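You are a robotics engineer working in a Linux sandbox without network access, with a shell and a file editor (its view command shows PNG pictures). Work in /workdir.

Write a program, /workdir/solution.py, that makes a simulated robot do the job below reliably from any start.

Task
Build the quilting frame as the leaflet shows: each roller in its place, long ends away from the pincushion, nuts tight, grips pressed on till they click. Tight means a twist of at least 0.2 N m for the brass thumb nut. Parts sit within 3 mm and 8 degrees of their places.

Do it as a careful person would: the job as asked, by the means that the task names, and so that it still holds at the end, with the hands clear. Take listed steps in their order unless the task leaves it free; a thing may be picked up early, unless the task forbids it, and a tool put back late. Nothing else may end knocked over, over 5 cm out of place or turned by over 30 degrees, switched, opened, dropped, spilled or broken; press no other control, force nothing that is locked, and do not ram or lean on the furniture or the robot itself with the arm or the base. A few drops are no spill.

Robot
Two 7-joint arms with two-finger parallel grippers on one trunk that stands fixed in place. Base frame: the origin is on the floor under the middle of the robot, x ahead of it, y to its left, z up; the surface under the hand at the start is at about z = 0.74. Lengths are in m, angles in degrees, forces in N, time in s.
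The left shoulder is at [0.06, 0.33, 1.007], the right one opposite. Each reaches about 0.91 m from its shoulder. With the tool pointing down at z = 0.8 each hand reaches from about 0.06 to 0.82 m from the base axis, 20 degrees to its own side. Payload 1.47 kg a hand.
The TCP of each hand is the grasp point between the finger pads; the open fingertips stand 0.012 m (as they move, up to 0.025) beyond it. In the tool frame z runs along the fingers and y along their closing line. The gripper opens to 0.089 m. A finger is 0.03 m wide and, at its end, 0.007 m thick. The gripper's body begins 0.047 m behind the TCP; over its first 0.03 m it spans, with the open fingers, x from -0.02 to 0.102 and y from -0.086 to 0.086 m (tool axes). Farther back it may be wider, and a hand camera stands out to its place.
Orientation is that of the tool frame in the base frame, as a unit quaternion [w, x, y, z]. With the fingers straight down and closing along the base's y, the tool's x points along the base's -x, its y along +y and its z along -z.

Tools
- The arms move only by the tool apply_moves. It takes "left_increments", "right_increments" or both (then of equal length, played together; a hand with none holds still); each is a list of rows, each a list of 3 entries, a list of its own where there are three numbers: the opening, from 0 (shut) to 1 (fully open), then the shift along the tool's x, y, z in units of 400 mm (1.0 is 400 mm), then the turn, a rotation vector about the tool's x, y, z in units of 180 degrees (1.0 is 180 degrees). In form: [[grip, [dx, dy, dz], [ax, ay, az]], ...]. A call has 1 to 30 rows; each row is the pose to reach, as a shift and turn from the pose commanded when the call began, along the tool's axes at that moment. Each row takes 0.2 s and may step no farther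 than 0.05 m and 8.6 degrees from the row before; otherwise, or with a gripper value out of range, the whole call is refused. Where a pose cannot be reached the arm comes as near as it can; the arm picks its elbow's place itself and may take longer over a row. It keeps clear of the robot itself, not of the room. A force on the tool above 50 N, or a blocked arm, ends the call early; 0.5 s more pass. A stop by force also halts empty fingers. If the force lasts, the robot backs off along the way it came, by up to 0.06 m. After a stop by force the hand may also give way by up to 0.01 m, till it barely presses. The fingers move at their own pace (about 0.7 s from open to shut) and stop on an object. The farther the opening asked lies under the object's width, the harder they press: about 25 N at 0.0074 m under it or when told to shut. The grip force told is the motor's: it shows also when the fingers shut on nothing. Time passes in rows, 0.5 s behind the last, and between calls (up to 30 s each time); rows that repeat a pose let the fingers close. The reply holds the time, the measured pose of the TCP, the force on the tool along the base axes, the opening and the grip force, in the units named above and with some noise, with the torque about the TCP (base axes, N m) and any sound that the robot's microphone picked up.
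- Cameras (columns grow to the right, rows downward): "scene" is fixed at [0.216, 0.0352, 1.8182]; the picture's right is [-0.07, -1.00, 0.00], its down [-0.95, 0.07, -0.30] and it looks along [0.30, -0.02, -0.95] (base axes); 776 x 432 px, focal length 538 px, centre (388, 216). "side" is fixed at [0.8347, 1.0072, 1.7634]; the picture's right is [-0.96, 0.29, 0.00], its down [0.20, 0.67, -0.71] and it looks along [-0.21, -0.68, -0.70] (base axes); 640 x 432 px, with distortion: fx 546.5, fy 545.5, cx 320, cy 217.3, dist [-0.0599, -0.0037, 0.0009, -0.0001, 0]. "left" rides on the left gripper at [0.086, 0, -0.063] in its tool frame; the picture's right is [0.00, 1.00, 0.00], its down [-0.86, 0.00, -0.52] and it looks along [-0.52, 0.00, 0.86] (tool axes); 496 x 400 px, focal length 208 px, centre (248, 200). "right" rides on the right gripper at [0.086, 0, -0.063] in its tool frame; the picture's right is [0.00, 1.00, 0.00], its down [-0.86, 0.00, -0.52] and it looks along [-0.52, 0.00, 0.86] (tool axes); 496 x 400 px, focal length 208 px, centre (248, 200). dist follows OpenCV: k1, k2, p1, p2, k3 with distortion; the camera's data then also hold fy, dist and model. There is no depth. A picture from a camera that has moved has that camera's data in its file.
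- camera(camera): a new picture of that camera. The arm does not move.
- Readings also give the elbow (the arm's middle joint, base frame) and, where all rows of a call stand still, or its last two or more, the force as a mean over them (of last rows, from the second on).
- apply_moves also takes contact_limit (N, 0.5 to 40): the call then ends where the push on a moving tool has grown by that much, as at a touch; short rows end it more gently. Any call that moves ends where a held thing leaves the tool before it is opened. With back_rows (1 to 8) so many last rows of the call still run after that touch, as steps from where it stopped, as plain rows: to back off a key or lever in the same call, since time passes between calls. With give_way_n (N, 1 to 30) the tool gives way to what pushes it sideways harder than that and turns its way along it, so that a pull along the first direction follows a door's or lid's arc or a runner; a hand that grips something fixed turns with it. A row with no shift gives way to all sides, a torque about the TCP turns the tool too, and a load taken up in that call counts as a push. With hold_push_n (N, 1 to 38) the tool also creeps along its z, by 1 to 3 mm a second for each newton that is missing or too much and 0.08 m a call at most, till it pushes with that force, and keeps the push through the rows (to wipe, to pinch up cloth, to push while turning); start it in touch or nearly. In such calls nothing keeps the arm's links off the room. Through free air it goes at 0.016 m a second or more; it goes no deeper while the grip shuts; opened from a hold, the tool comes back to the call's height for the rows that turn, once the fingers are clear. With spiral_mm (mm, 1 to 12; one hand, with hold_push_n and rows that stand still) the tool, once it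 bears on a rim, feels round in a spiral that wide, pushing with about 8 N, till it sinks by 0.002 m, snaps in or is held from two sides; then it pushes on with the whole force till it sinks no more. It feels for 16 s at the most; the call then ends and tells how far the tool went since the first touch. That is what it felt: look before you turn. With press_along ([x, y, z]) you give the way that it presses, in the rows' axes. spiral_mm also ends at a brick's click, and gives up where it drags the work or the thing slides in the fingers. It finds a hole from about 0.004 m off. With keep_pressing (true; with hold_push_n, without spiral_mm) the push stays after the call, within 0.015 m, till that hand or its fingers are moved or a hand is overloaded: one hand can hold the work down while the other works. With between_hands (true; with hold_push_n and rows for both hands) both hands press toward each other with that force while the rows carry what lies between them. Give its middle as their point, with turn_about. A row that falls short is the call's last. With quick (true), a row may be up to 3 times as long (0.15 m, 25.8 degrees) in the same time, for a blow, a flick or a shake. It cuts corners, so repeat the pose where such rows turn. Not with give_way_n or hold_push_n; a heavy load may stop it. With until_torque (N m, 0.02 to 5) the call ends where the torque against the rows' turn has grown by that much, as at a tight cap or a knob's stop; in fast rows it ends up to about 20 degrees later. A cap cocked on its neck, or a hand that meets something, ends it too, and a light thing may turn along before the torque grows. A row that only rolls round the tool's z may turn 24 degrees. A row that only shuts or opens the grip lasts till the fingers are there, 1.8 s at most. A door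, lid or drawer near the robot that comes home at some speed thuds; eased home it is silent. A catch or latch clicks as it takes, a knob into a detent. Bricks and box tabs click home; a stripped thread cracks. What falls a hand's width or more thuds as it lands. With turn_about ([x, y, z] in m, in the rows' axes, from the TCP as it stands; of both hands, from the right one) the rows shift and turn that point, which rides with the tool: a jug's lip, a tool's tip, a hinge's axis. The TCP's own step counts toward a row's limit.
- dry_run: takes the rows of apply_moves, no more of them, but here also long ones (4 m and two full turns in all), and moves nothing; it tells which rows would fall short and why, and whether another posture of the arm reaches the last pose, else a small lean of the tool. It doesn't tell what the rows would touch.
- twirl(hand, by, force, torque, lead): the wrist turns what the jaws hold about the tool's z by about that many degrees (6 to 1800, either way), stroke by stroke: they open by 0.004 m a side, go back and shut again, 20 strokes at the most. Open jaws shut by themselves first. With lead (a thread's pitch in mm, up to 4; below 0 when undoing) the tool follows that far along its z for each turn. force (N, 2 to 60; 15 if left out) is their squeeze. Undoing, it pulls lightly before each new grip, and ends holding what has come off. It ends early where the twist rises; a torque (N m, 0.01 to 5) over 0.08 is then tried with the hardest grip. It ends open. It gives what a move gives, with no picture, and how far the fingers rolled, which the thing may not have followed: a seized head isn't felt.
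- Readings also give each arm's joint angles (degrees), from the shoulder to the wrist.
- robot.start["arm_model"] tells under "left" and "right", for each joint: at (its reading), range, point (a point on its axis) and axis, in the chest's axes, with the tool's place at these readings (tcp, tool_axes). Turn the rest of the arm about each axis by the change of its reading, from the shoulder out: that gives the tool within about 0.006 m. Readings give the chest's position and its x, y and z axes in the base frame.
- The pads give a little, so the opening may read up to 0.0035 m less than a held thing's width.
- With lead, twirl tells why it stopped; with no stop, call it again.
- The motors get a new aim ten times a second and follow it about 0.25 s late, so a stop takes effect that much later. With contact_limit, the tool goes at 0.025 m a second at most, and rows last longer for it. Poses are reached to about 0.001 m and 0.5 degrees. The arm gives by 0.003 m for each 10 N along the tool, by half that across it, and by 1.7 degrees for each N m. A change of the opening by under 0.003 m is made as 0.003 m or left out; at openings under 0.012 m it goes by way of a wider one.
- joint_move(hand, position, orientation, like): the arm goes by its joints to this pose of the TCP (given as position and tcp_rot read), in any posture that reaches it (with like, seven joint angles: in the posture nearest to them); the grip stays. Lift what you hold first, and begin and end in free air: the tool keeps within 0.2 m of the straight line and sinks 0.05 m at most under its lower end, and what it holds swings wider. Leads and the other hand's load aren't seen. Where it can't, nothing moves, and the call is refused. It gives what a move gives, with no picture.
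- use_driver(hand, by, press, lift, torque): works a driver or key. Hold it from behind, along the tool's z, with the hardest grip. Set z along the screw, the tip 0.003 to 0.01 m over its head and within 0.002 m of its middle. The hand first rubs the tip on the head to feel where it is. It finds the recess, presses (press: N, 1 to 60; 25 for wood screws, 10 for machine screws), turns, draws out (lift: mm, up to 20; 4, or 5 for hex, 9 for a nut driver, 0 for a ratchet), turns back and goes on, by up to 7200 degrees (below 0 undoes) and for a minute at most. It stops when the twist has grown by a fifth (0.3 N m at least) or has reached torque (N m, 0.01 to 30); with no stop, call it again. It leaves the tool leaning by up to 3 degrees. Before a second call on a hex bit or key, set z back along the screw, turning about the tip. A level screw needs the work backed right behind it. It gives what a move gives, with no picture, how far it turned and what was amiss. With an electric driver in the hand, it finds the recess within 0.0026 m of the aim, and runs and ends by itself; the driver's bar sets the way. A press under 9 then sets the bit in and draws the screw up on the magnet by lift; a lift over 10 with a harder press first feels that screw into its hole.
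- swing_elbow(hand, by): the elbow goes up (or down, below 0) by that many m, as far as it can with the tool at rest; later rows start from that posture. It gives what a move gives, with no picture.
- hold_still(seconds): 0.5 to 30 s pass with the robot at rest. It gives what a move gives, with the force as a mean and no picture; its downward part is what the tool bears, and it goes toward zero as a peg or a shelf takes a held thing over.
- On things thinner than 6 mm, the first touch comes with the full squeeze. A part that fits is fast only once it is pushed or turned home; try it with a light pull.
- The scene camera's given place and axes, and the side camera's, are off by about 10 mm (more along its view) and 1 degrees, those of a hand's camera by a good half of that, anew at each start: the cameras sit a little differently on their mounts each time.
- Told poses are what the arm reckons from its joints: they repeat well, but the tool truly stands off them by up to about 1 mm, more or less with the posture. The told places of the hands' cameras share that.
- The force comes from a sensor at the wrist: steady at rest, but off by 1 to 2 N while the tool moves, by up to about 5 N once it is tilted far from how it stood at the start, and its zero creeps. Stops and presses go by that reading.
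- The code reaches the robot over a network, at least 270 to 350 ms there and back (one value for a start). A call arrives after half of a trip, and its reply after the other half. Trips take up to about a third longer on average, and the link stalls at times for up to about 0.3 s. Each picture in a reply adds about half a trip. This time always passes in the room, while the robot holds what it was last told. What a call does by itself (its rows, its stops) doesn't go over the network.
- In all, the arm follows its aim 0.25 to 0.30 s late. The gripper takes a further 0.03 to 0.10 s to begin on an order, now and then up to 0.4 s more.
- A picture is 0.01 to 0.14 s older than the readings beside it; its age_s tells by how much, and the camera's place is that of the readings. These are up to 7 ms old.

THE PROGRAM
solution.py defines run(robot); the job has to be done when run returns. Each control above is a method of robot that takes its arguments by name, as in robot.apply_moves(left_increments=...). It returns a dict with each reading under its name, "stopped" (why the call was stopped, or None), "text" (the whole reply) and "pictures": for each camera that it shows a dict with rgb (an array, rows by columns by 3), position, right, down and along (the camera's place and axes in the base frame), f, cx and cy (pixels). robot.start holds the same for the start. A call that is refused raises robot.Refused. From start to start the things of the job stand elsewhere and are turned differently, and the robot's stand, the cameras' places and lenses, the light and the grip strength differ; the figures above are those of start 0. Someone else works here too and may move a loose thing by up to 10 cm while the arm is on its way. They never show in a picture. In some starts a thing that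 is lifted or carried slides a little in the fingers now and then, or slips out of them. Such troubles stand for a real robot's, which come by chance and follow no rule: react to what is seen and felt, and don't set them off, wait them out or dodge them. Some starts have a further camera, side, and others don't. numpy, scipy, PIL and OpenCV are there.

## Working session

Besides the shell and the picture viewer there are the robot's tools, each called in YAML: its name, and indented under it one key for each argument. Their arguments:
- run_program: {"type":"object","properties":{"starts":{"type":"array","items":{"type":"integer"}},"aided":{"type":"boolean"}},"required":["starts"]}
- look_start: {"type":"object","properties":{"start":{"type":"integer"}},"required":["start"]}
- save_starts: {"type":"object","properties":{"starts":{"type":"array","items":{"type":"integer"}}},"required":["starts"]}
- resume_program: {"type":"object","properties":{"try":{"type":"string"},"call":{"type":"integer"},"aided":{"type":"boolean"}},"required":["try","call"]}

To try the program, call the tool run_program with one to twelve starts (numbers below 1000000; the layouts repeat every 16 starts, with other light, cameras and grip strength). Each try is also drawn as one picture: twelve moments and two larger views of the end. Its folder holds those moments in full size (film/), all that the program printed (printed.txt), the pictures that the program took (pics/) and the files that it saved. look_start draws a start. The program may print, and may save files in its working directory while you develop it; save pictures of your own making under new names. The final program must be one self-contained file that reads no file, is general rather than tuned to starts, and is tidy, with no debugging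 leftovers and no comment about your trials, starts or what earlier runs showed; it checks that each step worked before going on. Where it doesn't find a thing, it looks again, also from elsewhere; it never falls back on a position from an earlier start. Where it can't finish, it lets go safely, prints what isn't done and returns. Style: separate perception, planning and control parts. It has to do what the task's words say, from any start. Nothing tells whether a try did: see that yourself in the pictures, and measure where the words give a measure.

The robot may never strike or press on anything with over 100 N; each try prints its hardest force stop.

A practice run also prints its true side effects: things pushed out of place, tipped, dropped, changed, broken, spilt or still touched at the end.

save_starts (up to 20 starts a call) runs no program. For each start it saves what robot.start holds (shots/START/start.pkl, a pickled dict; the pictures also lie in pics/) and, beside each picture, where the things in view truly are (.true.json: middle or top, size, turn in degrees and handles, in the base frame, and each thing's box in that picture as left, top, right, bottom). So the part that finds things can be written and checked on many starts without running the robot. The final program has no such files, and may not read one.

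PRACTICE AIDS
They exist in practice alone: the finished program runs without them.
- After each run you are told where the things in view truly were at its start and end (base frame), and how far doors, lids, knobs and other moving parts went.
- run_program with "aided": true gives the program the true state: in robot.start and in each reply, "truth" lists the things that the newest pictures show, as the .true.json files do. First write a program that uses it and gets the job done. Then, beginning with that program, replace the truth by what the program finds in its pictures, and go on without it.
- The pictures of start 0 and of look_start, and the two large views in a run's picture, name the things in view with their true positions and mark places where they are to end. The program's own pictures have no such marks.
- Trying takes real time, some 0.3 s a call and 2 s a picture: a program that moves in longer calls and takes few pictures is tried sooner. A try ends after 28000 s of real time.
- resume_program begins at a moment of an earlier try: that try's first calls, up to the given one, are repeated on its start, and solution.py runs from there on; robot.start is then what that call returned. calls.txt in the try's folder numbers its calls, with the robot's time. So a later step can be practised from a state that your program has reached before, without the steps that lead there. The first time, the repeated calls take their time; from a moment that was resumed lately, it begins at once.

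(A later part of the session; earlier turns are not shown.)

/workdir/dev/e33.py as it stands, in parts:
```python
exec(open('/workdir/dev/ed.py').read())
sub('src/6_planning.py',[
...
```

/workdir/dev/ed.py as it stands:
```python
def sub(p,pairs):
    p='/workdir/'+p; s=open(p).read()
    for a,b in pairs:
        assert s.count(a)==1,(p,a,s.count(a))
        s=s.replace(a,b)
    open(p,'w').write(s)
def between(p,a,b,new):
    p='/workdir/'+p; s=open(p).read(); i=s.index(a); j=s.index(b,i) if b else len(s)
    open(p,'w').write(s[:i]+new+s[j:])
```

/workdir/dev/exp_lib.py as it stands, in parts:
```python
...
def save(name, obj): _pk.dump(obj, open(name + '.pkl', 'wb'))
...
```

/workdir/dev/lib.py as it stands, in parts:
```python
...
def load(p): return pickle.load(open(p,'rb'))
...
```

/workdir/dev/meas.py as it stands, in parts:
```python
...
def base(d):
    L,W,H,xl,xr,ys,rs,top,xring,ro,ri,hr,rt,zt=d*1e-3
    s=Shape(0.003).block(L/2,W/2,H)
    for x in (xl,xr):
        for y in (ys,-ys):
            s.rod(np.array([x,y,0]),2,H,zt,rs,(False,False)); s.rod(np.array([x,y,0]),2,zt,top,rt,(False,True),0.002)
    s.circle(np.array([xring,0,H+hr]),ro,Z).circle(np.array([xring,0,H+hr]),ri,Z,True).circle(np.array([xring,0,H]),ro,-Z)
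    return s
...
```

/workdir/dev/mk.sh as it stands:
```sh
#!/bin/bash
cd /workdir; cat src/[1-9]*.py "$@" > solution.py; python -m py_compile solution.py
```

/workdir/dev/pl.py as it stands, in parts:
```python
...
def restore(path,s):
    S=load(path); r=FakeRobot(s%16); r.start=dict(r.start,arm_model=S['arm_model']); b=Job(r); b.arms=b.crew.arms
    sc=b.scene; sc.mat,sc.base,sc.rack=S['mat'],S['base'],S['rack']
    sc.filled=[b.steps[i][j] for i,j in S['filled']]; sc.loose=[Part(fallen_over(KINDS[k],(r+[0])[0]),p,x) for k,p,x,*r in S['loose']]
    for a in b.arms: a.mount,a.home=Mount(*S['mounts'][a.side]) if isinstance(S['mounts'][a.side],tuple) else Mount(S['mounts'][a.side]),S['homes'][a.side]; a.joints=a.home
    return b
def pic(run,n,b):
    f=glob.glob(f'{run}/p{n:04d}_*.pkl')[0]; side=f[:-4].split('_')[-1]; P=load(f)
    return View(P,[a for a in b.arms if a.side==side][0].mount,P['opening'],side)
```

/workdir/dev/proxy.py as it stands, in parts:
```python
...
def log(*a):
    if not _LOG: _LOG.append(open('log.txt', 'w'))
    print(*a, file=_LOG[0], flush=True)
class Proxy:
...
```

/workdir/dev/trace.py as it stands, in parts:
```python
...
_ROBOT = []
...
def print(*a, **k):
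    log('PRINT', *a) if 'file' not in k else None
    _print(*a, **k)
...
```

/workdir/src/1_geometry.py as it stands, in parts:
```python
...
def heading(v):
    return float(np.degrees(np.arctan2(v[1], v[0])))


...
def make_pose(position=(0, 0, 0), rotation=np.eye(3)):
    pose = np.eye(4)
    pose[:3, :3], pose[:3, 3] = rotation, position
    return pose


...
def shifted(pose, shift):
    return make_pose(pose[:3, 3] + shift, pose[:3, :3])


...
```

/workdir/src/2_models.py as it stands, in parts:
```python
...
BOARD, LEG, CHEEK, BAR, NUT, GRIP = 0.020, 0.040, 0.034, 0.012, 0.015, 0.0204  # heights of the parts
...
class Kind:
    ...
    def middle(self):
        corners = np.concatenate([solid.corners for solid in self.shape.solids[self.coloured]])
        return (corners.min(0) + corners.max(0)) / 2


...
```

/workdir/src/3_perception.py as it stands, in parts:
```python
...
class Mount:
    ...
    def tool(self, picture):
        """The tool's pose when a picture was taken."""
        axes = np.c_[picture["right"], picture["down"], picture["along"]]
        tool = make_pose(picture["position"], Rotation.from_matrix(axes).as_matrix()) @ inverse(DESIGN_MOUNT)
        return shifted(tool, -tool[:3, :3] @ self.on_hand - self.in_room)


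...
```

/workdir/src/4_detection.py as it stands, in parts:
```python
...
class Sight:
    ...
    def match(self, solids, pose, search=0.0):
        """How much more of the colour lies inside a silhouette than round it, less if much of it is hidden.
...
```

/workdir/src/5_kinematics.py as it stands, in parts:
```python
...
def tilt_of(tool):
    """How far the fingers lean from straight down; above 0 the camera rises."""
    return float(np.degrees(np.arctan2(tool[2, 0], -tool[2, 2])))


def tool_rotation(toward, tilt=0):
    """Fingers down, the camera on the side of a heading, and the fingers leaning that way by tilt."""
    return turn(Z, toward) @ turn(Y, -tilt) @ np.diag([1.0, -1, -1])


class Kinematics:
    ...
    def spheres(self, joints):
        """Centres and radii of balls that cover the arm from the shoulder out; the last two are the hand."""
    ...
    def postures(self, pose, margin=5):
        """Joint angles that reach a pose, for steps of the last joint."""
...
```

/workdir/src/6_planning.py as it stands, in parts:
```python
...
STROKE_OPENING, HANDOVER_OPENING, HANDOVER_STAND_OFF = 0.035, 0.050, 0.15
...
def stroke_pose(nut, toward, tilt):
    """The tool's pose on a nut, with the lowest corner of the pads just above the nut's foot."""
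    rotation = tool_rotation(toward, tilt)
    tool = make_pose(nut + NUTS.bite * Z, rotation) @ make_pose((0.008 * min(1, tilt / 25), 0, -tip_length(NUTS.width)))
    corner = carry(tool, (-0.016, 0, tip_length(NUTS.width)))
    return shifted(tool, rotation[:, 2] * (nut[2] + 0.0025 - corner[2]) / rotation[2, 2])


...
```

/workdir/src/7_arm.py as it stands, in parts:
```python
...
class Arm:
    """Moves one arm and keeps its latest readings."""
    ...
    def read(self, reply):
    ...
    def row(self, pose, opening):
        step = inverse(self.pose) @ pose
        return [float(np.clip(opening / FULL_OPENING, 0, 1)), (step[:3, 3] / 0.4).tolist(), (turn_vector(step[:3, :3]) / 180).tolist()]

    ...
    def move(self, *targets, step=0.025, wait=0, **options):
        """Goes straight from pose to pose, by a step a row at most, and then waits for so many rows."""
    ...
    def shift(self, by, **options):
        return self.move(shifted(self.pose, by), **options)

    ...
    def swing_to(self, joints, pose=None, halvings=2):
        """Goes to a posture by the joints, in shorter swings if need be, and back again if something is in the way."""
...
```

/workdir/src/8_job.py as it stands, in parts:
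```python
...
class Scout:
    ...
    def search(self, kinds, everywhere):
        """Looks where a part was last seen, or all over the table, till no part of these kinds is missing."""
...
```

```bash
cd /workdir && cat > dev/strokes.py <<'EOF'
import glob,re,sys,numpy as np
rows=[]
for r in sys.argv[1:]:
  for f in sorted(glob.glob(f'runs/{r}_start*/log.txt')):
    cur=None
    for l in open(f):
        if l.startswith('STROKES'):
            cur=dict(f=f[5:-8],s=l[8:].split('cpu')[0].strip(),F=[],N=[],stops=[],n=0); rows.append(cur)
        elif cur is not None:
            if 'until_torque' in l:
                F=eval(re.search(r'F=(\[.*?\])',l).group(1)); cur['F'].append(np.hypot(*F[:2])); cur['n']+=1
                m=re.search(r'stopped in row (\d+)',l)
                if m: cur['stops'].append((cur['n'],int(m.group(1))))
            if l.startswith(' NUT'): cur['N'].append(eval(re.search(r'(\[.*?\])',l).group(1)))
            if l.startswith(' TIGHT') or l.startswith('PRINT'): cur['end']=l.strip()[:60]; cur=None
rows=[r for r in rows if r['F']]
for r in rows: N=np.array(r['N']); r['drift']=np.hypot(*(N[-1]-N[0])[:2]); r['at']=N[0][:2].round()
print(len(rows),'tilts',{t:sum(f", {t}," in r['s'] for r in rows) for t in (0,15,30,40)})
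print('drift pct',np.percentile([r['drift'] for r in rows],[50,90,97,100]).round(1),'strokes',np.percentile([r['n'] for r in rows],[0,50,90,100]))
for r in sorted(rows,key=lambda r:-r['drift'])[:14]: print(r['f'],r['s'],r['at'],'drift %.1f Fmean %.1f Fmax %.1f'%(r['drift'],np.mean(r['F']),max(r['F'])),r['n'],r['stops'],r.get('end','')[:40])
print('stop counts',{k:sum(len(r['stops'])==k for r in rows) for k in range(6)})
EOF
python3 dev/strokes.py 024 025 026 027 028; ls runs | cut -c1-3 | uniq -c | tail -8 | tr '\n' ' '; cat src/5_kinematics.py
```

```text
89 tilts {0: 79, 15: 3, 30: 6, 40: 16}
drift pct [ 1.   2.5  7.9 15.8] strokes [ 1. 14. 16. 23.]
028_start132 ('left', 40, 28, -76) [784.  -1.] drift 15.8 Fmean 3.0 Fmax 4.1 23 [(23, 11)] TIGHT TRUTH-mine [-155.2, 7.4, 9.4] tilt
026_start158 ('left', 30, 36, -92) [734.  -1.] drift 11.3 Fmean 3.6 Fmax 6.4 19 [(19, 10)] TIGHT TRUTH-mine [-4.6, -0.7, 0.5] tilt 
026_start157 ('right', 30, 92, -44) [750. -62.] drift 8.1 Fmean 2.2 Fmax 3.6 17 [(17, 14)] TIGHT TRUTH-mine [-156.1, -3.8, 8.3] til
028_start201 ('right', 30, 92, -52) [735. -50.] drift 7.9 Fmean 3.6 Fmax 4.8 16 [(16, 8)] TIGHT TRUTH-mine [-155.2, 0.4, 8.6] tilt
028_start205 ('right', 30, 92, -44) [751. -61.] drift 6.8 Fmean 5.5 Fmax 9.5 21 [(20, 6), (21, 14)] PRINT Setback: the right arm was stopped
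026_start158 ('left', 0, 48, -120) [564.   0.] drift 3.7 Fmean 1.2 Fmax 3.7 15 [(15, 6)] TIGHT TRUTH-mine [157.1, -5.7, 0.9] tilt
026_start147 ('right', 15, 92, -44) [735. -51.] drift 3.6 Fmean 1.7 Fmax 3.0 17 [(17, 6)] TIGHT TRUTH-mine [0.0, 1.4, 1.7] tilt 0 
028_start202 ('left', 0, 48, -120) [529.  -2.] drift 3.1 Fmean 0.9 Fmax 2.3 14 [(14, 12)] TIGHT TRUTH-mine [0.4, -0.0, 0.0] tilt 0
028_start206 ('left', 0, 48, -120) [577.  -3.] drift 2.6 Fmean 1.3 Fmax 2.5 15 [(15, 5)] TIGHT TRUTH-mine [1.6, 2.3, 2.1] tilt 0 
026_start137 ('right', 15, 92, -44) [734. -52.] drift 2.5 Fmean 2.7 Fmax 3.5 17 [(17, 6)] TIGHT TRUTH-mine [-155.7, 1.4, 7.5] tilt
028_start207 ('left', 0, 72, -96) [529. 219.] drift 2.5 Fmean 1.9 Fmax 3.0 15 [(15, 5)] TIGHT TRUTH-mine [1.2, 1.0, 2.0] tilt 0 
028_start200 ('left', 0, 32, -136) [ 478. -101.] drift 2.2 Fmean 1.2 Fmax 3.0 15 [(15, 5)] TIGHT TRUTH-mine [157.8, 0.5, 2.9] tilt 
028_start205 ('left', 0, -36, -180) [742. 157.] drift 2.2 Fmean 1.7 Fmax 4.3 16 [(16, 6)] TIGHT TRUTH-mine [1.9, -0.4, 2.7] tilt 0
028_start207 ('left', 0, 48, -120) [528.  -1.] drift 2.1 Fmean 0.9 Fmax 3.1 15 [(15, 6)] TIGHT TRUTH-mine [158.0, 0.3, 1.7] tilt 
stop counts {0: 0, 1: 88, 2: 1, 3: 0, 4: 0, 5: 0}
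      2 017       8 018       1 019      12 020      12 021      12 026       4 027      12 028 

# ======================================================================================
# Planning
# ======================================================================================

def spin_y(a):
    c, s, o = np.cos(a), np.sin(a), np.zeros_like(a)
    return np.moveaxis(np.array([[c, o, s], [o, o + 1, o], [-s, o, c]]), (0, 1), (-2, -1))


def spin_z(a):
    c, s, o = np.cos(a), np.sin(a), np.zeros_like(a)
    return np.moveaxis(np.array([[c, -s, o], [s, c, o], [o, o, o + 1]]), (0, 1), (-2, -1))


def tilt_of(tool):
    """How far the fingers lean from straight down; above 0 the camera rises."""
    return float(np.degrees(np.arctan2(tool[2, 0], -tool[2, 2])))


def tool_rotation(toward, tilt=0):
    """Fingers down, the camera on the side of a heading, and the fingers leaning that way by tilt."""
    return turn(Z, toward) @ turn(Y, -tilt) @ np.diag([1.0, -1, -1])


class Kinematics:
    """One arm: its joints turn about z, y, z, y, z, y, z of an arm that stands straight up."""

    def __init__(self, start, side):
        model = start["arm_model"][side]
        self.outward = 1 if side == "left" else -1
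        self.limits = np.array(model["range"])
        points, axes = np.array(model["point"] + [model["tcp"]]), unit(model["axis"])
        tool = np.array(model["tool_axes"]).T
        for k, reading in enumerate(model["at"]):
            back = turn(axes[k], -reading)
            points[k:], axes[k:], tool = (points[k:] - points[k]) @ back.T + points[k], axes[k:] @ back.T, back @ tool
        self.signs = np.round(axes[:, 1] + axes[:, 2])
        self.shoulder = points[0] + start["chest position"]
        self.upper, self.fore, self.hand = (points[[3, 5, 7]] - points[[0, 3, 5]]) * (1, 0, 1)
        self.flange = np.round(tool)

    def _frames(self, joints):
        q = np.moveaxis(np.radians(joints) * self.signs, -1, 0)
        upper = spin_z(q[0]) @ spin_y(q[1]) @ spin_z(q[2])
        fore = upper @ spin_y(q[3])
        hand = fore @ spin_z(q[4]) @ spin_y(q[5])
        elbow = self.shoulder + upper @ self.upper
        return elbow, fore, elbow + fore @ self.fore, hand, spin_z(q[6])

    def forward(self, joints):
        _, _, wrist, hand, roll = self._frames(joints)
        return make_pose(wrist + hand @ self.hand, hand @ roll @ self.flange)

    def spheres(self, joints):
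        """Centres and radii of balls that cover the arm from the shoulder out; the last two are the hand."""
        elbow, fore, wrist, hand, _ = self._frames(joints)
        side, along, tcp = self.outward * fore[..., 1], fore[..., 2], wrist + hand @ self.hand
        centres = [(self.shoulder + elbow) / 2, elbow, elbow + 0.075 * side, wrist - 0.24 * along + 0.05 * side,
                   wrist - 0.13 * along, wrist + 0.04 * hand[..., 1], wrist - 0.04 * hand[..., 1],
                   wrist + hand @ (self.hand * X), tcp - 0.15 * hand[..., 2], tcp - 0.06 * hand[..., 2]]
        return np.stack(centres, -2), np.array([0.070, 0.065, 0.055, 0.055, 0.055, 0.052, 0.052, 0.055, 0.075, 0.100])

    def postures(self, pose, margin=5):
        """Joint angles that reach a pose, for steps of the last joint."""
        roll = np.radians(np.arange(-170.0, 170.1, 2))
        hand = pose[:3, :3] @ self.flange.T @ spin_z(-roll)
        span = pose[:3, 3] - hand @ self.hand - self.shoulder
        a, b = norm(self.upper), norm(self.fore)
        bend = ((span ** 2).sum(1) - a * a - b * b) / (2 * a * b)
        ok = np.abs(bend) < np.cos(np.radians(14))
        roll, hand, span = roll[ok], hand[ok], span[ok]
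        elbow = np.arccos(bend[ok]) + np.arctan2(*self.upper[::2]) - np.arctan2(*self.fore[::2])
        in_fore = spin_y(-elbow) @ self.upper + self.fore
        line = unit(span)
        cos_b, sin_b = unit(in_fore)[:, 2:], np.abs(unit(in_fore)[:, :1])
        skew = (hand[..., 1] * line).sum(1, keepdims=True)
        first = unit(hand[..., 1] - skew * line)
        cos_s = -cos_b * skew / np.maximum(sin_b * np.sqrt(np.maximum(1 - skew ** 2, 0)), 1e-9)
        sin_s = np.sqrt(np.maximum(1 - cos_s ** 2, 0))
        found = []
        for side in (1, -1):
            z = cos_b * line + sin_b * (cos_s * first + side * sin_s * np.cross(line, first))
            x = (span - in_fore[:, 2:] * z) / in_fore[:, :1]
            fore = np.stack([x, np.cross(z, x), z], -1)
            u, w = fore @ spin_y(-elbow), fore.transpose(0, 2, 1) @ hand
            for s in (1, -1):
                q = [np.arctan2(s * u[:, 1, 2], s * u[:, 0, 2]), s * np.arccos(np.clip(u[:, 2, 2], -1, 1)),
                     np.arctan2(s * u[:, 2, 1], -s * u[:, 2, 0]), elbow,
                     np.arctan2(-w[:, 0, 1], w[:, 1, 1]), np.arctan2(-w[:, 2, 0], w[:, 2, 2]), roll]
                found.append(np.degrees(q).T[np.abs(cos_s[:, 0]) < 1] * self.signs)
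        found = np.concatenate(found)
        return found[np.all((found > self.limits[:, 0] + margin) & (found < self.limits[:, 1] - margin), 1)]
```

```bash
cd /workdir && grep -h SURVEY runs/028_start*/log.txt | sed 's/.*mounts//' | cut -c1-200; cat dev/proxy.py; cat dev/pl.py; ls runs/028_start205 | head -5; ls runs/028_start205/*.pkl | wc -l
```

```text
 [([6.9, -0.9, -11.4], [-0.2, -0.1, 0.5], [0.8, -0.7, 0.2]), ([5.3, 2.3, -2.0], [0.2, 0.0, -0.0], [0.4, 0.2, 0.2])] cpu7.2
 [([6.6, -3.1, -11.9], [-2.5, 0.0, 4.0], [0.9, -0.6, 0.2]), ([1.7, -1.0, 1.7], [0.3, -0.1, -0.1], [0.4, 0.2, -0.0])] cpu6.7
 [([-3.7, 1.9, 3.4], [0.4, 0.1, -0.5], [-0.2, 1.4, 0.1]), ([6.5, -0.5, -9.3], [0.1, 0.0, 0.1], [-0.5, 0.3, 0.1])] cpu6.9
 [([-6.7, 0.2, 6.4], [0.2, 0.0, -0.3], [0.5, 0.8, 0.3]), ([1.6, 2.9, -2.2], [0.2, 0.1, -0.1], [-0.1, 0.3, -0.0])] cpu6.8
 [([0.8, -6.0, -6.6], [0.3, -0.1, -0.4], [0.2, -1.0, 0.0]), ([3.4, 2.0, -0.9], [0.2, -0.0, 0.0], [0.3, -0.0, -0.0])] cpu7.2
 [([7.0, 0.4, -2.6], [0.2, 0.1, -0.6], [-0.9, -0.5, 0.0]), ([2.4, 0.9, 4.3], [0.2, -0.0, 0.1], [-0.0, -0.5, 0.1])] cpu6.3
 [([-4.3, -1.6, 4.6], [0.0, -0.3, -0.4], [0.8, 0.6, 0.4]), ([-5.1, 2.3, 5.6], [0.3, -0.2, -0.1], [-0.1, 0.3, -0.1])] cpu6.7
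 [([3.1, 2.2, -13.3], [0.4, 0.0, -0.6], [0.9, -0.8, 0.0]), ([5.3, -5.1, -5.2], [0.2, 0.0, -0.0], [0.3, 0.1, 0.1])] cpu7.0
 [([-2.2, 1.3, 6.4], [0.3, -0.0, -0.9], [-0.7, -0.8, -0.3]), ([-1.6, 1.1, 3.6], [0.3, 0.2, -0.4], [0.5, -0.2, -0.1])] cpu7.8
 [([0.3, -0.1, 2.2], [0.2, 0.3, -0.6], [1.2, 0.4, 0.0]), ([-3.7, -1.3, -1.6], [0.1, -0.1, 0.2], [-0.1, 0.5, 0.2])] cpu6.9
 [([0.2, -2.2, -3.0], [0.5, -0.0, -0.8], [-0.0, -0.8, -0.2]), ([3.9, 5.3, 2.2], [0.2, -0.0, 0.1], [0.3, -0.1, 0.1])] cpu7.0
 [([4.3, 4.5, -3.0], [0.1, -0.2, -0.4], [-0.2, -1.0, -0.1]), ([0.5, 2.6, -1.5], [0.3, -0.0, -0.5], [0.4, 0.0, -0.3])] cpu6.8


# ---------------------------------------------------------------- dev only
import pickle as _pk, time as _tm, os as _os
np.set_printoptions(precision=4, suppress=True, linewidth=170)
_LOG = []
def log(*a):
    if not _LOG: _LOG.append(open('log.txt', 'w'))
    print(*a, file=_LOG[0], flush=True)
class Proxy:
    def __init__(s, r):
        s.r = r; s.start = r.start; s.Refused = r.Refused; s.n = 0; s.t = 0; s.truth = r.start.get('truth'); s.verbose = True; s.openings = {k: r.start.get(k + '_opening') for k in ('left', 'right')}
    def __getattr__(s, name):
        f = getattr(s.r, name)
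        def call(**k):
            s.n += 1
            try: d = f(**k)
            except s.Refused as e:
                log(f'  #{s.n} {name} REFUSED {e}', np.round(k.get('like', [])).tolist(), np.round(k.get('position', []), 3).tolist()); raise
            if name == 'camera':
                P = d['pictures'][k['camera']]
                _pk.dump(dict({a: (np.asarray(b) if a == 'rgb' else b) for a, b in dict(P).items()}, truth=d.get('truth'), opening=s.openings.get(k['camera'])), open(f'p{s.n:04d}_{k["camera"]}.pkl', 'wb'))
                s.truth = d.get('truth')
                if s.verbose: log(f'  #{s.n} camera {k["camera"]}', *[l for l in d['text'].split('\n') if 'sound' in l or 'click' in l or 'thud' in l])
            elif name != 'dry_run':
                sides = [k['hand']] if 'hand' in k else [x for x in ('left', 'right') if x + '_increments' in k] or ['left', 'right']
                s.t = d['t']
                for x in ('left', 'right'): s.openings[x] = d[x + '_opening']
                extra = ' | '.join(l for l in d['text'].split('\n') if not l.startswith(('truth', ' ', '{', '[', 't:', 'left_', 'right_', 'chest', 'stopped', 'left joints allow', 'right joints allow')))[:400]
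                opts = {a: (round(b, 3) if isinstance(b, float) else b) for a, b in k.items() if 'increments' not in a and a not in ('hand', 'position', 'orientation', 'like', 'press_along', 'turn_about')}
                for x in sides:
                    log(f'  #{s.n} t={d["t"]:.1f} {name[:5]} {x[0]} {len(k.get(x + "_increments", [])) or ""} {opts or ""} p={(np.array(d[x + "_position"]) * 1000).round(1).tolist()} o={d[x + "_opening"] * 1000:.1f} g={d[x + "_grasp_force"]} F={d[x + "_ft_force"]} T={d[x + "_torque"]}', 'STOP ' + str(d['stopped']) if d['stopped'] else '', extra, np.round(d[x + '_joint angles']).astype(int).tolist() if name == 'joint_move' else '')
            return d
        return call
exec(open('/workdir/dev/plan.py').read().rsplit("if __name__",1)[0])
def restore(path,s):
    S=load(path); r=FakeRobot(s%16); r.start=dict(r.start,arm_model=S['arm_model']); b=Job(r); b.arms=b.crew.arms
    sc=b.scene; sc.mat,sc.base,sc.rack=S['mat'],S['base'],S['rack']
    sc.filled=[b.steps[i][j] for i,j in S['filled']]; sc.loose=[Part(fallen_over(KINDS[k],(r+[0])[0]),p,x) for k,p,x,*r in S['loose']]
    for a in b.arms: a.mount,a.home=Mount(*S['mounts'][a.side]) if isinstance(S['mounts'][a.side],tuple) else Mount(S['mounts'][a.side]),S['homes'][a.side]; a.joints=a.home
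    return b
def pic(run,n,b):
    f=glob.glob(f'{run}/p{n:04d}_*.pkl')[0]; side=f[:-4].split('_')[-1]; P=load(f)
    return View(P,[a for a in b.arms if a.side==side][0].mount,P['opening'],side)
calls.txt
film
film.png
log.txt
p0002_left.pkl
196
```

```bash
cd /workdir && cat > dev/mis.py <<'EOF'
exec(open('/workdir/dev/pl.py').read())
import re
run=sys.argv[1]; a,z=int(sys.argv[2]),int(sys.argv[3])
b=restore(sorted(glob.glob(run+'/s*.pkl'))[-1],int(run.split('start')[1])); last={}
for l in open(run+'/log.txt'):
    m=re.match(r'  #(\d+) t=\S+ (\w+) (\w) .*?p=(\[.*?\])',l)
    if m: last[m.group(3)]=(np.array(eval(m.group(4))),l[:60])
    m=re.match(r'  #(\d+) camera (\w+)',l)
    if m and a<=int(m.group(1))<=z:
        v=pic(run,int(m.group(1)),b); p,t=last[m.group(2)[0]]
        print(m.group(1),(v.tool[:3,3]*1000).round(1),'minus reading',(v.tool[:3,3]*1000-p).round(1),f"h{heading(np.cross(v.tool[:3,1],-Z)):.1f} t{tilt_of(v.tool):.1f} roll{np.degrees(v.tool[2,1]):.1f}",t)
EOF
python3 dev/mis.py runs/028_start205 540 640; sed -n 724,746p runs/028_start205/log.txt | cut -c1-190; python3 dev/mis.py runs/028_start159 1 20;
```

```text
540 [746.1 -63.1 910.1] minus reading [-0.4 -0.  -0.2] h19.9 t29.6 roll-0.0   #539 t=1064.4 apply r 3  p=[746.5, -63.1, 910.3] o=35.6 g=
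543 [747.6 -61.5 910.1] minus reading [-0.2 -0.  -0.1] h2.2 t30.5 roll-0.2   #542 t=1068.0 apply r 4 {'quick': True} p=[747.8, -61.5, 9
546 [750.4 -64.7 910.2] minus reading [ 0.2 -0.1  0. ] h91.7 t29.8 roll-0.3   #545 t=1072.3 apply r 2  p=[750.2, -64.6, 910.2] o=35.6 g=
551 [748.7 -58.6 887.6] minus reading [-0.1 -0.1 -0.3] h-43.9 t30.1 roll-0.1   #550 t=1081.9 apply r 4 {'quick': True} p=[748.8, -58.5, 8
554 [751.9 -64.6 888.2] minus reading [ 0.  -0.1 -0.2] h91.8 t30.0 roll-0.1   #553 t=1086.9 apply r 2  p=[751.9, -64.5, 888.4] o=35.6 g=
563 [750.2 -62.9 886.2] minus reading [ 0.1  0.2 -0.1] h-44.1 t30.1 roll0.0   #562 t=1117.8 apply r 4 {'quick': True} p=[750.1, -63.1, 8
566 [750.5 -60.2 886.8] minus reading [ 0.  -0.  -0.3] h92.4 t30.0 roll-0.0   #565 t=1123.0 apply r 2  p=[750.5, -60.2, 887.1] o=35.2 g=
575 [749.7 -66.9 883.9] minus reading [-0.1  0.1 -0.2] h-44.4 t30.0 roll0.1   #574 t=1154.8 apply r 4 {'quick': True} p=[749.8, -67.0, 8
578 [749.5 -60.7 884.2] minus reading [ 0.1 -0.1  0. ] h92.3 t30.2 roll0.4   #577 t=1160.0 apply r 2  p=[749.4, -60.6, 884.2] o=34.8 g=
587 [749.5 -72.7 883.5] minus reading [-0.2 -0.  -0.1] h-44.6 t30.0 roll0.5   #586 t=1194.6 apply r 4 {'quick': True} p=[749.7, -72.7, 8
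590 [748.5 -59.9 884.7] minus reading [-0.  -0.  -0.1] h92.4 t30.4 roll0.2   #589 t=1201.1 apply r 2  p=[748.5, -59.9, 884.8] o=35.2 g=
599 [751.9 -74.1 883.4] minus reading [ 0.1  0.3 -0.1] h-44.3 t30.1 roll0.5   #598 t=1233.6 apply r 4 {'quick': True} p=[751.8, -74.4, 8
602 [750.3 -61.5 882.8] minus reading [ 0.1 -0.2 -0.3] h92.4 t30.2 roll0.2   #601 t=1238.7 apply r 2  p=[750.2, -61.3, 883.1] o=35.2 g=
609 [753.6 -68.8 885.1] minus reading [-0.  -0.1  0. ] h68.5 t29.8 roll-0.2   #608 t=1260.3 apply r 4 {'quick': True} p=[753.6, -68.7, 8
612 [754.3 -69.7 885.7] minus reading [-0.1 -0.2 -0.3] h91.9 t29.9 roll0.0   #611 t=1263.5 apply r 2  p=[754.4, -69.5, 886.0] o=35.2 g=
618 [747.6 -62.6 910. ] minus reading [ 0.1 -0.3  0.3] h19.9 t29.9 roll0.3   #617 t=1274.9 apply r 3  p=[747.5, -62.3, 909.7] o=34.8 g=
621 [737.4 -74.1 910.4] minus reading [ 0.  -0.2  0.2] h2.3 t29.8 roll-0.3   #620 t=1280.5 apply r 4 {'quick': True} p=[737.4, -73.9, 9
624 [740.3 -77.5 910.1] minus reading [-0.1 -0.4  0. ] h91.7 t30.1 roll0.1   #623 t=1284.6 apply r 2  p=[740.4, -77.1, 910.1] o=34.8 g=
629 [739.6 -77.3 881.8] minus reading [-0.1 -0.2 -0.1] h65.4 t30.2 roll0.1   #628 t=1292.2 apply r 4 {'quick': True} p=[739.7, -77.1, 8
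632 [741.7 -77.2 882. ] minus reading [-0.  -0.2 -0.2] h92.2 t29.7 roll-0.3   #631 t=1295.3 apply r 2  p=[741.7, -77.0, 882.2] o=35.6 g=
636 [737.4 -76.1 908.9] minus reading [ 0.   0.1 -0.3] h22.0 t29.9 roll0.1   #635 t=1302.7 apply r 6  p=[737.4, -76.2, 909.2] o=34.3 g=
STROKES ('right', 30, 92, -44) 
  #535 t=1055.9 apply l 2  p=[584.9, 151.8, 919.0] o=35.2 g=0.2 F=[0.1, -0.6, 0.2] T=[0.09, 0.01, 0.01]   
  #536 t=1057.6 apply l 2  p=[584.9, 151.9, 918.8] o=88.9 g=0.0 F=[0.2, -0.8, 0.3] T=[0.12, 0.02, 0.01]   
  #537 t=1060.0 joint l   p=[329.9, 419.9, 1080.1] o=88.9 g=0.1 F=[0.5, -0.9, 0.9] T=[0.13, 0.1, 0.04]   [1, -49, -14, 139, -9, 79, -8]
  #538 t=1063.0 joint r   p=[746.4, -63.0, 915.2] o=88.9 g=0.0 F=[0.4, -0.6, -0.4] T=[0.09, 0.01, 0.04]   [22, 37, 0, 86, -1, 28, 2]
  #539 t=1064.4 apply r 3  p=[746.5, -63.1, 910.3] o=35.6 g=0.1 F=[0.5, -0.1, -0.7] T=[0.03, 0.0, 0.0]   
  #540 camera right
  #541 t=1066.4 apply r 2 {'quick': True} p=[748.1, -61.7, 910.3] o=35.6 g=0.1 F=[0.1, 0.0, -0.9] T=[0.0, -0.07, -0.01]   
  #542 t=1068.0 apply r 4 {'quick': True} p=[747.8, -61.5, 910.2] o=35.6 g=0.1 F=[0.5, -0.2, -1.0] T=[0.03, -0.03, 0.0]   
  #543 camera right
  #544 t=1071.1 apply r 8 {'quick': True} p=[750.0, -64.2, 910.3] o=35.6 g=0.0 F=[0.2, 0.0, -0.9] T=[0.07, 0.02, -0.01]   
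  #545 t=1072.3 apply r 2  p=[750.2, -64.6, 910.2] o=35.6 g=0.1 F=[0.5, -0.2, -0.8] T=[0.09, 0.06, 0.02]   
  #546 camera right
 NUT [751.1, -60.9, 858.9]  TRUTH-mine [-156.1, -7.1, -1.4] tilt 0 yaw 125.0 
  #547 t=1074.2 apply r 1  p=[751.5, -64.2, 910.3] o=35.6 g=0.1 F=[0.5, -0.3, -0.7] T=[0.08, 0.06, 0.03]   
  #548 t=1076.0 apply r 5 {'contact_limit': 4} p=[751.5, -64.3, 888.7] o=35.6 g=0.1 F=[0.5, -0.2, -0.8] T=[0.08, 0.05, 0.02]   
  #549 t=1080.0 apply r 15 {'quick': True, 'until_torque': 0.22} p=[749.4, -59.7, 888.7] o=25.3 g=27.6 F=[-0.5, -1.5, 1.1] T=[-0.01, 0.01, -0.02]   
  #550 t=1081.9 apply r 4 {'quick': True} p=[748.8, -58.5, 887.9] o=35.6 g=0.1 F=[0.5, -0.2, -0.8] T=[-0.02, 0.0, -0.04]   
  #551 camera right
  #552 t=1085.7 apply r 12 {'quick': True} p=[751.7, -63.9, 887.9] o=35.6 g=0.1 F=[0.6, 0.1, -1.0] T=[0.05, 0.08, 0.03]   
  #553 t=1086.9 apply r 2  p=[751.9, -64.5, 888.4] o=35.6 g=0.1 F=[0.3, -0.2, -0.8] T=[0.08, 0.04, 0.01]   
  #554 camera right
 NUT [751.6, -61.4, 857.0]  TRUTH-mine [-155.6, -7.6, 0.5] tilt 0 yaw 125.0 
2 [ 420.3  280.2 1050.4] minus reading [ 0.1 -0.   0.1] h-0.2 t30.9 roll0.1   #1 t=4.0 joint l   p=[420.2, 280.2, 1050.3] o=88.8 g=0.1 F
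5 [ 420.1 -199.8 1049.8] minus reading [-0.1  0.1 -0.3] h-0.2 t31.1 roll-0.2   #4 t=11.0 joint r   p=[420.2, -199.9, 1050.1] o=88.8 g=0.1
8 [420.7 458.7 912.9] minus reading [-0.  -0.6 -0.1] h0.2 t10.0 roll-0.1   #7 t=16.3 joint l   p=[420.7, 459.3, 913.0] o=88.8 g=0.0 F
11 [420.2 249.  913.1] minus reading [ 0.1  0.5 -0.2] h-0.2 t10.0 roll0.0   #10 t=20.1 joint l   p=[420.1, 248.5, 913.3] o=88.8 g=0.1 
15 [386.6  28.8 901.6] minus reading [ 0.1 -0.4 -0.2] h-0.0 t20.0 roll-0.2   #14 t=27.2 joint r   p=[386.5, 29.2, 901.8] o=88.8 g=0.0 F
18 [ 386.8 -181.6  902.2] minus reading [0.  0.3 0.2] h0.1 t20.2 roll-0.1   #17 t=31.2 joint r   p=[386.8, -181.9, 902.0] o=88.8 g=0.1
```

```bash
cd /workdir && cat > dev/air.py <<'EOF'

def run(robot):
    R = Proxy(robot); _ROBOT.append(R); R.verbose = False
    left, right = Arm(R, 'left'), Arm(R, 'right'); left.other, right.other = right, left
    print(robot.start['arm_model']['right']['range'])
    def go(arm, pose, like):
        j = arm.kinematics.postures(pose); arm.swing_to(j[np.abs(j - like).sum(1).argmin()], pose)
    cases = [(right, (0.751, -0.061), 30, 92, -44, 20, [22, 37, 0, 86, -1, 28, 2]), (left, (0.784, -0.001), 40, 28, -76, -20, [-25, 40, 0, 86, 0, 20, 0])]
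    go(left, make_pose((0.33, 0.42, 1.08), tool_rotation(0, 10)), [1, -49, -14, 139, -9, 79, -8])
    for arm, xy, tilt, first, last, mid, like in cases:
        if arm is left: go(right, make_pose((0.33, -0.26, 1.08), tool_rotation(0, 10)), [-45, -64, 32, 137, 33, 92, -23])
        nut = np.array([*xy, 0.88])
        go(arm, shifted(stroke_pose(nut, mid, tilt), 0.03 * Z), like); at = mid
        for k, end in enumerate([first, last] * 7):
            rows = [stroke_pose(nut, h, tilt) for h in np.linspace(at, end, 2 + int(abs(end - at) / 12))]
            arm.asked_opening = STROKE_OPENING
            d = robot.apply_moves(**{arm.side + '_increments': [arm.row(p, STROKE_OPENING) for p in rows[:1] * 2 + rows[1:]]}, quick=True)
            arm.read(d); err = (arm.tcp - rows[-1][:3, 3]) * 1000; arm.pose = rows[-1]; at = end
            print(arm.side, end, err.round(1), arm.joints.round().astype(int), d[arm.side + '_elbow'], d['stopped'] or '')
        print(d['text'][-700:])
        arm.shift(0.05 * Z)
EOF
dev/mk.sh dev/proxy.py dev/trace.py dev/air.py
```

```text
(no output)
```

run_program:
  starts: [205]
  aided: true

```text
start 205: the program ran to its end; ended at 115 s after 34 calls; force stops 0; side effects: none; picture: runs/029_start205/film.png
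truly, at the start (base frame, m): quilting frame base middle [0.668, 0.074, 0.807], turned -88.0 degrees; round leg middle [0.435, 0.183, 0.766], turned -51.0 degrees; round leg middle [0.457, -0.14, 0.766], turned 66.0 degrees; round leg middle [0.639, -0.157, 0.766], turned -36.0 degrees; round leg middle [0.464, 0.038, 0.766], turned 1.0 degrees; notched cheek middle [0.647, -0.197, 0.763], turned -90.0 degrees; top bar middle [0.647, -0.303, 0.752], turned -90.0 degrees; notched cheek middle [0.647, -0.25, 0.763], turned -90.0 degrees; top bar middle [0.673, -0.44, 0.746], turned -107.0 degrees; cloth roller middle [0.617, 0.329, 0.767], turned 90.0 degrees; cloth roller middle [0.617, 0.269, 0.767], turned 90.0 degrees; cloth roller middle [0.617, 0.389, 0.767], turned 90.0 degrees; pincushion middle [0.501, -0.259, 0.765], turned 164.0 degrees; brass thumb nut middle [0.426, 0.255, 0.751], turned 58.0 degrees; brass thumb nut middle [0.423, 0.134, 0.748], turned 81.0 degrees; brass thumb nut middle [0.423, 0.034, 0.748], turned 1.0 degrees
truly, at the end (base frame, m): quilting frame base middle [0.668, 0.074, 0.807], turned -88.0 degrees; round leg middle [0.435, 0.183, 0.766], turned -51.0 degrees; round leg middle [0.457, -0.14, 0.766], turned 66.0 degrees; round leg middle [0.639, -0.157, 0.766], turned -36.0 degrees; round leg middle [0.464, 0.038, 0.766], turned 1.0 degrees; notched cheek middle [0.647, -0.197, 0.763], turned -90.0 degrees; top bar middle [0.647, -0.303, 0.752], turned -90.0 degrees; notched cheek middle [0.647, -0.25, 0.763], turned -90.0 degrees; top bar middle [0.673, -0.44, 0.746], turned -107.0 degrees; cloth roller middle [0.617, 0.329, 0.767], turned 90.0 degrees; cloth roller middle [0.617, 0.269, 0.767], turned 90.0 degrees;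 cloth roller middle [0.617, 0.389, 0.767], turned 90.0 degrees; pincushion middle [0.501, -0.259, 0.765], turned 164.0 degrees; brass thumb nut middle [0.426, 0.255, 0.751], turned 58.0 degrees; brass thumb nut middle [0.423, 0.134, 0.748], turned 81.0 degrees; brass thumb nut middle [0.423, 0.034, 0.748], turned 1.0 degrees
_ft_force: [0.4, 0.2, -0.1]
left_torque: [-0.04, 0.06, 0.0]
left_opening: 0.0889
left_grasp_force: 0.0
left_joint angles: [0.2, -48.3, -13.5, 138.6, -8.5, 79.0, -9.1]
left_elbow: [-0.1248, 0.343, 1.24]
right_position: [0.7489, -0.0589, 0.9118]
right_tcp_rot: [0.095, 0.896, -0.361, 0.242]
right_ft_force: [-0.2, 0.2, 0.1]
right_torque: [-0.02, -0.04, 0.01]
right_opening: 0.0352
right_grasp_force: 0.1
right_joint angles: [41.5, 57.5, -26.6, 50.0, -6.9, 65.6, 74.7]
right_elbow: [0.2801, -0.167, 1.125]
right joints allow a turn about the tool's z of: [110.0, -260.0]
chest position: [-0.0001, -0.0, 1.007]
chest axes: [[1.0, 0.0001, 0.0], [-0.0001, 1.0, 0.0], [0.0, 0.0, 1.0]]
left 28 [-0.6 -0.1  0.9] [ 46  66 -35  42  -4  57  66] [0.279, 0.1451, 1.087] 
left -76 [ 0.6  0.3 -0.3] [  1  66  40  46  -1  54 -63] [0.343, 0.294, 1.0911] 
left 28 [-0.7 -0.7  0.4] [ 46  66 -35  43  -4  56  66] [0.278, 0.144, 1.0871] 
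left -76 [-0.1 -0.  -0.1] [  0  65  40  46  -1  53 -63] [0.3429, 0.2952, 1.0919] 
left 28 [ 0.2 -0.3 -0.1] [ 46  66 -35  42  -4  56  66] [0.279, 0.1449, 1.0872] 
left -76 [ 0.1 -0.4  0.4] [  1  66  40  45  -1  55 -63] [0.3439, 0.2928, 1.0889] 
left 28 [ 0.3  0.6 -0.5] [ 46  66 -35  43  -5  56  66] [0.2792, 0.1452, 1.087] 
left -76 [-0.1 -1.5  0.7] [  1  66  40  45  -1  54 -63] [0.343, 0.2931, 1.0901] 
left 28 [ 0.5  0.2 -0.3] [ 46  66 -35  42  -5  57  66] [0.2799, 0.1457, 1.086] 
left -76 [ 0.1 -0.1 -0.1] [  1  65  38  46   1  54 -64] [0.343, 0.2931, 1.0918] 
left 28 [ 1.  -0.2  0.6] [ 47  66 -36  43  -3  56  65] [0.278, 0.144, 1.086] 
left -76 [ 0.3 -0.3 -0.6] [  1  66  39  45   0  54 -63] [0.343, 0.2921, 1.0892] 
left 28 [0.7 0.1 0.6] [ 46  66 -36  43  -3  56  66] [0.278, 0.1442, 1.088] 
left -76 [ 0.5 -0.3  0.1] [  1  66  39  45   0  54 -63] [0.3441, 0.2918, 1.0891] 
0.21, 0.741, -0.578, 0.269]
left_ft_force: [0.6, 0.6, -0.4]
left_torque: [-0.11, 0.04, -0.06]
left_opening: 0.0348
left_grasp_force: 0.0
left_joint angles: [1.0, 66.0, 39.1, 44.7, -0.3, 54.5, -63.0]
left_elbow: [0.3441, 0.2918, 1.0891]
right_position: [0.3299, -0.26, 1.08]
right_tcp_rot: [-0.001, 0.996, -0.001, 0.088]
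right_ft_force: [0.2, 0.0, -0.5]
right_torque: [0.01, 0.0, 0.0]
right_opening: 0.0352
right_grasp_force: 0.0
right_joint angles: [-44.4, -63.7, 31.8, 136.9, 32.8, 92.0, -22.3]
right_elbow: [-0.0941, -0.14, 1.1771]
left joints allow a turn about the tool's z of: [120.0, -250.0]
chest position: [-0.0001, -0.0, 1.007]
chest axes: [[1.0, 0.0, 0.0], [0.0, 1.0, 0.0], [0.0, 0.0, 1.0]]
```

```bash
cd /workdir && head -18 runs/029_start205/printed.txt | cut -c1-200; python3 - <<'EOF'
exec(open('/workdir/dev/pl.py').read())
import re
b=restore('runs/028_start205/s0534.pkl',205); left,right=b.arms; sc=b.scene
print(sc.base[:3,3],heading(sc.base[:3,0]),[(p.kind.name,p.middle().round(3)) for p in sc.loose])
q=np.array([41.5,57.5,-26.6,50.0,-6.9,65.6,74.7]); c,r=right.kinematics.spheres(q); print(np.c_[c,r].round(3))
EOF
```

```text
[[-175.0, 175.0], [-116.0, 118.0], [-175.0, 175.0], [-3.0, 181.0], [-175.0, 175.0], [-95.0, 178.0], [-175.0, 175.0]]
right 92 [-0.2 -0.8  0.9] [  2  64  32  38   1  74 -77] [0.3429, -0.294, 1.0942] 
right -44 [ 0.  -0.6  1.1] [ 42  58 -28  50  -5  66  74] [0.279, -0.1658, 1.1229] 
right 92 [-0.4  0.4 -0.1] [  2  65  32  37   0  75 -77] [0.3431, -0.2931, 1.0921] 
right -44 [ 0.  -0.3 -0.2] [ 42  58 -28  50  -6  66  74] [0.2799, -0.1659, 1.1229] 
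right 92 [ 0.5 -0.3  0.8] [  2  65  33  37   0  75 -77] [0.343, -0.2942, 1.0909] 
right -44 [-0.1  0.4  0.4] [ 42  58 -27  50  -6  66  74] [0.2799, -0.1668, 1.1229] 
right 92 [-0.5  0.2 -0.6] [  1  65  33  38  -1  74 -77] [0.3432, -0.2952, 1.0918] 
right -44 [ 0.2 -0.2 -0.3] [ 41  58 -26  49  -7  66  74] [0.2809, -0.1679, 1.122] 
right 92 [-0.3 -0.  -1.1] [  2  64  32  38   1  74 -77] [0.3431, -0.2949, 1.0939] 
right -44 [ 0.  -0.9 -1. ] [ 42  58 -28  49  -6  66  74] [0.28, -0.166, 1.1221] 
right 92 [-0.3 -0.4 -1. ] [  1  65  33  38   0  74 -77] [0.343, -0.2939, 1.0931] 
right -44 [-0.6 -0.6 -1.1] [ 42  58 -27  50  -6  66  74] [0.2799, -0.1669, 1.123] 
right 92 [ 0.7 -0.4  1.4] [  1  64  33  38  -1  74 -77] [0.3431, -0.295, 1.0931] 
right -44 [0.  0.  0.6] [ 42  58 -27  50  -7  66  75] [0.2801, -0.167, 1.125] 
96, -0.002, 0.087]
left_ft_force: [0.4, 0.2, -0.1]
left_torque: [-0.04, 0.06, 0.0]
[0.665 0.074 0.746] -87.62207477838416 [('pincushion', array([ 0.501, -0.259,  0.769])), ('grip', array([ 0.427, -0.258,  0.755])), ('grip', array([ 0.523, -0.388,  0.756])), ('grip', array([0.526, 0.1  , 0.757]))]
[[ 0.17  -0.249  1.066  0.07 ]
 [ 0.279 -0.167  1.125  0.065]
 [ 0.31  -0.229  1.153  0.055]
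 [ 0.398 -0.139  1.189  0.055]
 [ 0.477 -0.06   1.145  0.055]
 [ 0.579  0.016  1.095  0.052]
 [ 0.612 -0.045  1.134  0.052]
 [ 0.659  0.026  1.125  0.055]
 [ 0.694 -0.007  1.041  0.075]
 [ 0.727 -0.038  0.964  0.1  ]]
```

```bash
cd /workdir && python3 - <<'EOF'
exec(open('/workdir/dev/ed.py').read())
sub('dev/air.py',[("nut = np.array([*xy, 0.88])","nut = np.array([*xy, 0.862])"),("        for k, end in enumerate([first, last] * 7):\n","        arm.move(stroke_pose(nut, mid, tilt), opening=STROKE_OPENING, step=0.005, contact_limit=3)\n        for k, end in enumerate([first, last] * 7):\n            nut[2] -= 0.0008\n"),
(", (left, (0.784, -0.001), 40, 28, -76, -20, [-25, 40, 0, 86, 0, 20, 0])]","]"),("(0.751, -0.061)","(0.751, -0.063)"),("print(d['text'][-700:])","pass")])
EOF
dev/mk.sh dev/proxy.py dev/trace.py dev/air.py
```

```text
(no output)
```

run_program:
  starts: [205]
  aided: true

```text
start 205: the program ran to its end; ended at 64 s after 18 calls; force stops 0; side effects: none; picture: runs/030_start205/film.png
truly, at the start (base frame, m): quilting frame base middle [0.668, 0.074, 0.807], turned -88.0 degrees; round leg middle [0.435, 0.183, 0.766], turned -51.0 degrees; round leg middle [0.457, -0.14, 0.766], turned 66.0 degrees; round leg middle [0.639, -0.157, 0.766], turned -36.0 degrees; round leg middle [0.464, 0.038, 0.766], turned 1.0 degrees; notched cheek middle [0.647, -0.197, 0.763], turned -90.0 degrees; top bar middle [0.647, -0.303, 0.752], turned -90.0 degrees; notched cheek middle [0.647, -0.25, 0.763], turned -90.0 degrees; top bar middle [0.673, -0.44, 0.746], turned -107.0 degrees; cloth roller middle [0.617, 0.329, 0.767], turned 90.0 degrees; cloth roller middle [0.617, 0.269, 0.767], turned 90.0 degrees; cloth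 roller middle [0.617, 0.389, 0.767], turned 90.0 degrees; pincushion middle [0.501, -0.259, 0.765], turned 164.0 degrees; brass thumb nut middle [0.426, 0.255, 0.751], turned 58.0 degrees; brass thumb nut middle [0.423, 0.134, 0.748], turned 81.0 degrees; brass thumb nut middle [0.423, 0.034, 0.748], turned 1.0 degrees
truly, at the end (base frame, m): quilting frame base middle [0.668, 0.074, 0.807], turned -88.0 degrees; round leg middle [0.435, 0.183, 0.766], turned -51.0 degrees; round leg middle [0.457, -0.14, 0.766], turned 66.0 degrees; round leg middle [0.639, -0.157, 0.766], turned -36.0 degrees; round leg middle [0.464, 0.038, 0.766], turned 1.0 degrees; notched cheek middle [0.647, -0.197, 0.763], turned -90.0 degrees; top bar middle [0.647, -0.303, 0.752], turned -90.0 degrees; notched cheek middle [0.647, -0.25, 0.763], turned -90.0 degrees; top bar middle [0.673, -0.44, 0.746], turned -107.0 degrees; cloth roller middle [0.617, 0.329, 0.767], turned 90.0 degrees; cloth roller middle [0.617, 0.269, 0.767], turned 90.0 degrees; cloth roller middle [0.617, 0.389, 0.767], turned 90.0 degrees; pincushion middle [0.501, -0.259, 0.765], turned 164.0 degrees; brass thumb nut middle [0.426, 0.255, 0.751], turned 58.0 degrees; brass thumb nut middle [0.423, 0.134, 0.748], turned 81.0 degrees; brass thumb nut middle [0.423, 0.034, 0.748], turned 1.0 degrees
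[[-175.0, 175.0], [-116.0, 118.0], [-175.0, 175.0], [-3.0, 181.0], [-175.0, 175.0], [-95.0, 178.0], [-175.0, 175.0]]
right 92 [-0.1 -0.1  0.1] [  1  64  32  42   1  71 -78] [0.343, -0.2988, 1.0939] 
right -44 [0.2 0.2 0.8] [ 44  59 -31  52  -3  63  74] [0.2771, -0.1601, 1.1191] 
right 92 [0.1 0.4 0.4] [  0  64  33  42   0  71 -78] [0.3429, -0.2999, 1.0939] 
right -44 [ 0.3 -0.5 -0.2] [ 43  59 -30  52  -4  63  74] [0.278, -0.1612, 1.1189] 
right 92 [-0.4  0.3 -0.8] [  0  65  34  43  -1  70 -78] [0.3429, -0.3018, 1.0939] 
right -44 [ 0.1 -0.5  0.2] [ 43  59 -29  53  -4  63  75] [0.2782, -0.1622, 1.1198] 
right 92 [ 0.6 -1.5  0.8] [  0  65  35  42  -2  71 -78] [0.3439, -0.3019, 1.091] 
right -44 [ 0.2 -0.4 -0.2] [ 43  59 -29  53  -4  62  75] [0.2781, -0.1619, 1.1199] 
right 92 [-0.3 -0.7 -0.6] [ -1  65  35  43  -2  70 -77] [0.344, -0.304, 1.0931] 
right -44 [-0.3 -0.2  0. ] [ 43  59 -29  53  -5  62  75] [0.278, -0.1619, 1.1201] 
right 92 [-0.7 -0.  -0.3] [ -1  65  36  43  -3  70 -78] [0.3439, -0.3049, 1.093] 
right -44 [-0.4 -0.5 -0.6] [ 43  59 -28  54  -5  62  75] [0.2781, -0.162, 1.1201] 
right 92 [0.1 0.1 1. ] [ -1  65  36  43  -3  70 -77] [0.3441, -0.3051, 1.0921] 
right -44 [-0.1 -1.1 -0.9] [ 43  59 -28  53  -5  62  75] [0.2789, -0.1621, 1.119]
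```

```bash
cd /workdir && sed -n 583,590p runs/028_start205/calls.txt | cut -c1-300; ls runs/028_start205/film; cat dev/lib.py | head -40; python3 - <<'EOF'
exec(open('/workdir/dev/pl.py').read())
from PIL import Image
ims=[np.asarray(load(glob.glob(f'runs/028_start205/p{n:04d}_*.pkl')[0])['rgb'],np.uint8) for n in (551,575,587,590,602,612)]
Image.fromarray(np.vstack([np.hstack(ims[:3]),np.hstack(ims[3:])])).save('pics/t.png')
EOF
```

```text
583 1183.6 s apply_moves
584 1188.0 s apply_moves
585 1192.3 s apply_moves
586 1194.6 s apply_moves
587 1194.9 s camera
588 1199.0 s apply_moves
589 1201.1 s apply_moves
590 1201.4 s camera
00_0s.png
01_60s.png
02_114s.png
03_164s.png
04_261s.png
05_402s.png
06_620s.png
07_808s.png
08_1002s.png
09_1175s.png
10_1445s.png
11_1776s.png
import glob,pickle,sys,time
exec(''.join(open(f).read() for f in sorted(glob.glob('/workdir/src/[1-9]*.py'))))
np.set_printoptions(precision=3,suppress=True,linewidth=170)
def load(p): return pickle.load(open(p,'rb'))
def draw(view,items,sc=3,crop=None,col=(0,255,0)):
    im=cv2.resize(view.rgb.astype(np.uint8),None,fx=sc,fy=sc,interpolation=cv2.INTER_CUBIC); allp=[]
    for sh,pose in items:
        p,t=visible_edges(view,sh,pose); uv=(view.project(p)+0.5)*sc-0.5; allp.append(uv)
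        for u in uv: cv2.circle(im,tuple(np.round(u*8).astype(int)),5,col,-1,cv2.LINE_AA,3)
    if crop:
        c=(view.project(carry(items[0][1],items[0][0].middle()))*sc).astype(int); im=cv2.copyMakeBorder(im,crop,crop,crop,crop,0); c=np.clip(c,0,[496*sc,400*sc])
        im=im[c[1]:c[1]+2*crop,c[0]:c[0]+2*crop]
    return im
def montage(ims,cols,out='/workdir/pics/t.png'):
    h=max(i.shape[0] for i in ims);w=max(i.shape[1] for i in ims); M=np.zeros((h*((len(ims)+cols-1)//cols),w*cols,3),np.uint8)
    for k,i in enumerate(ims): M[k//cols*h:k//cols*h+i.shape[0],k%cols*w:k%cols*w+i.shape[1]]=i
    cv2.imwrite(out,M[...,::-1])
def mount_vec(m): return np.r_[(m[:3,3]-DESIGN_MOUNT[:3,3])*1000,turn_vector(DESIGN_MOUNT[:3,:3].T@m[:3,:3])]
```

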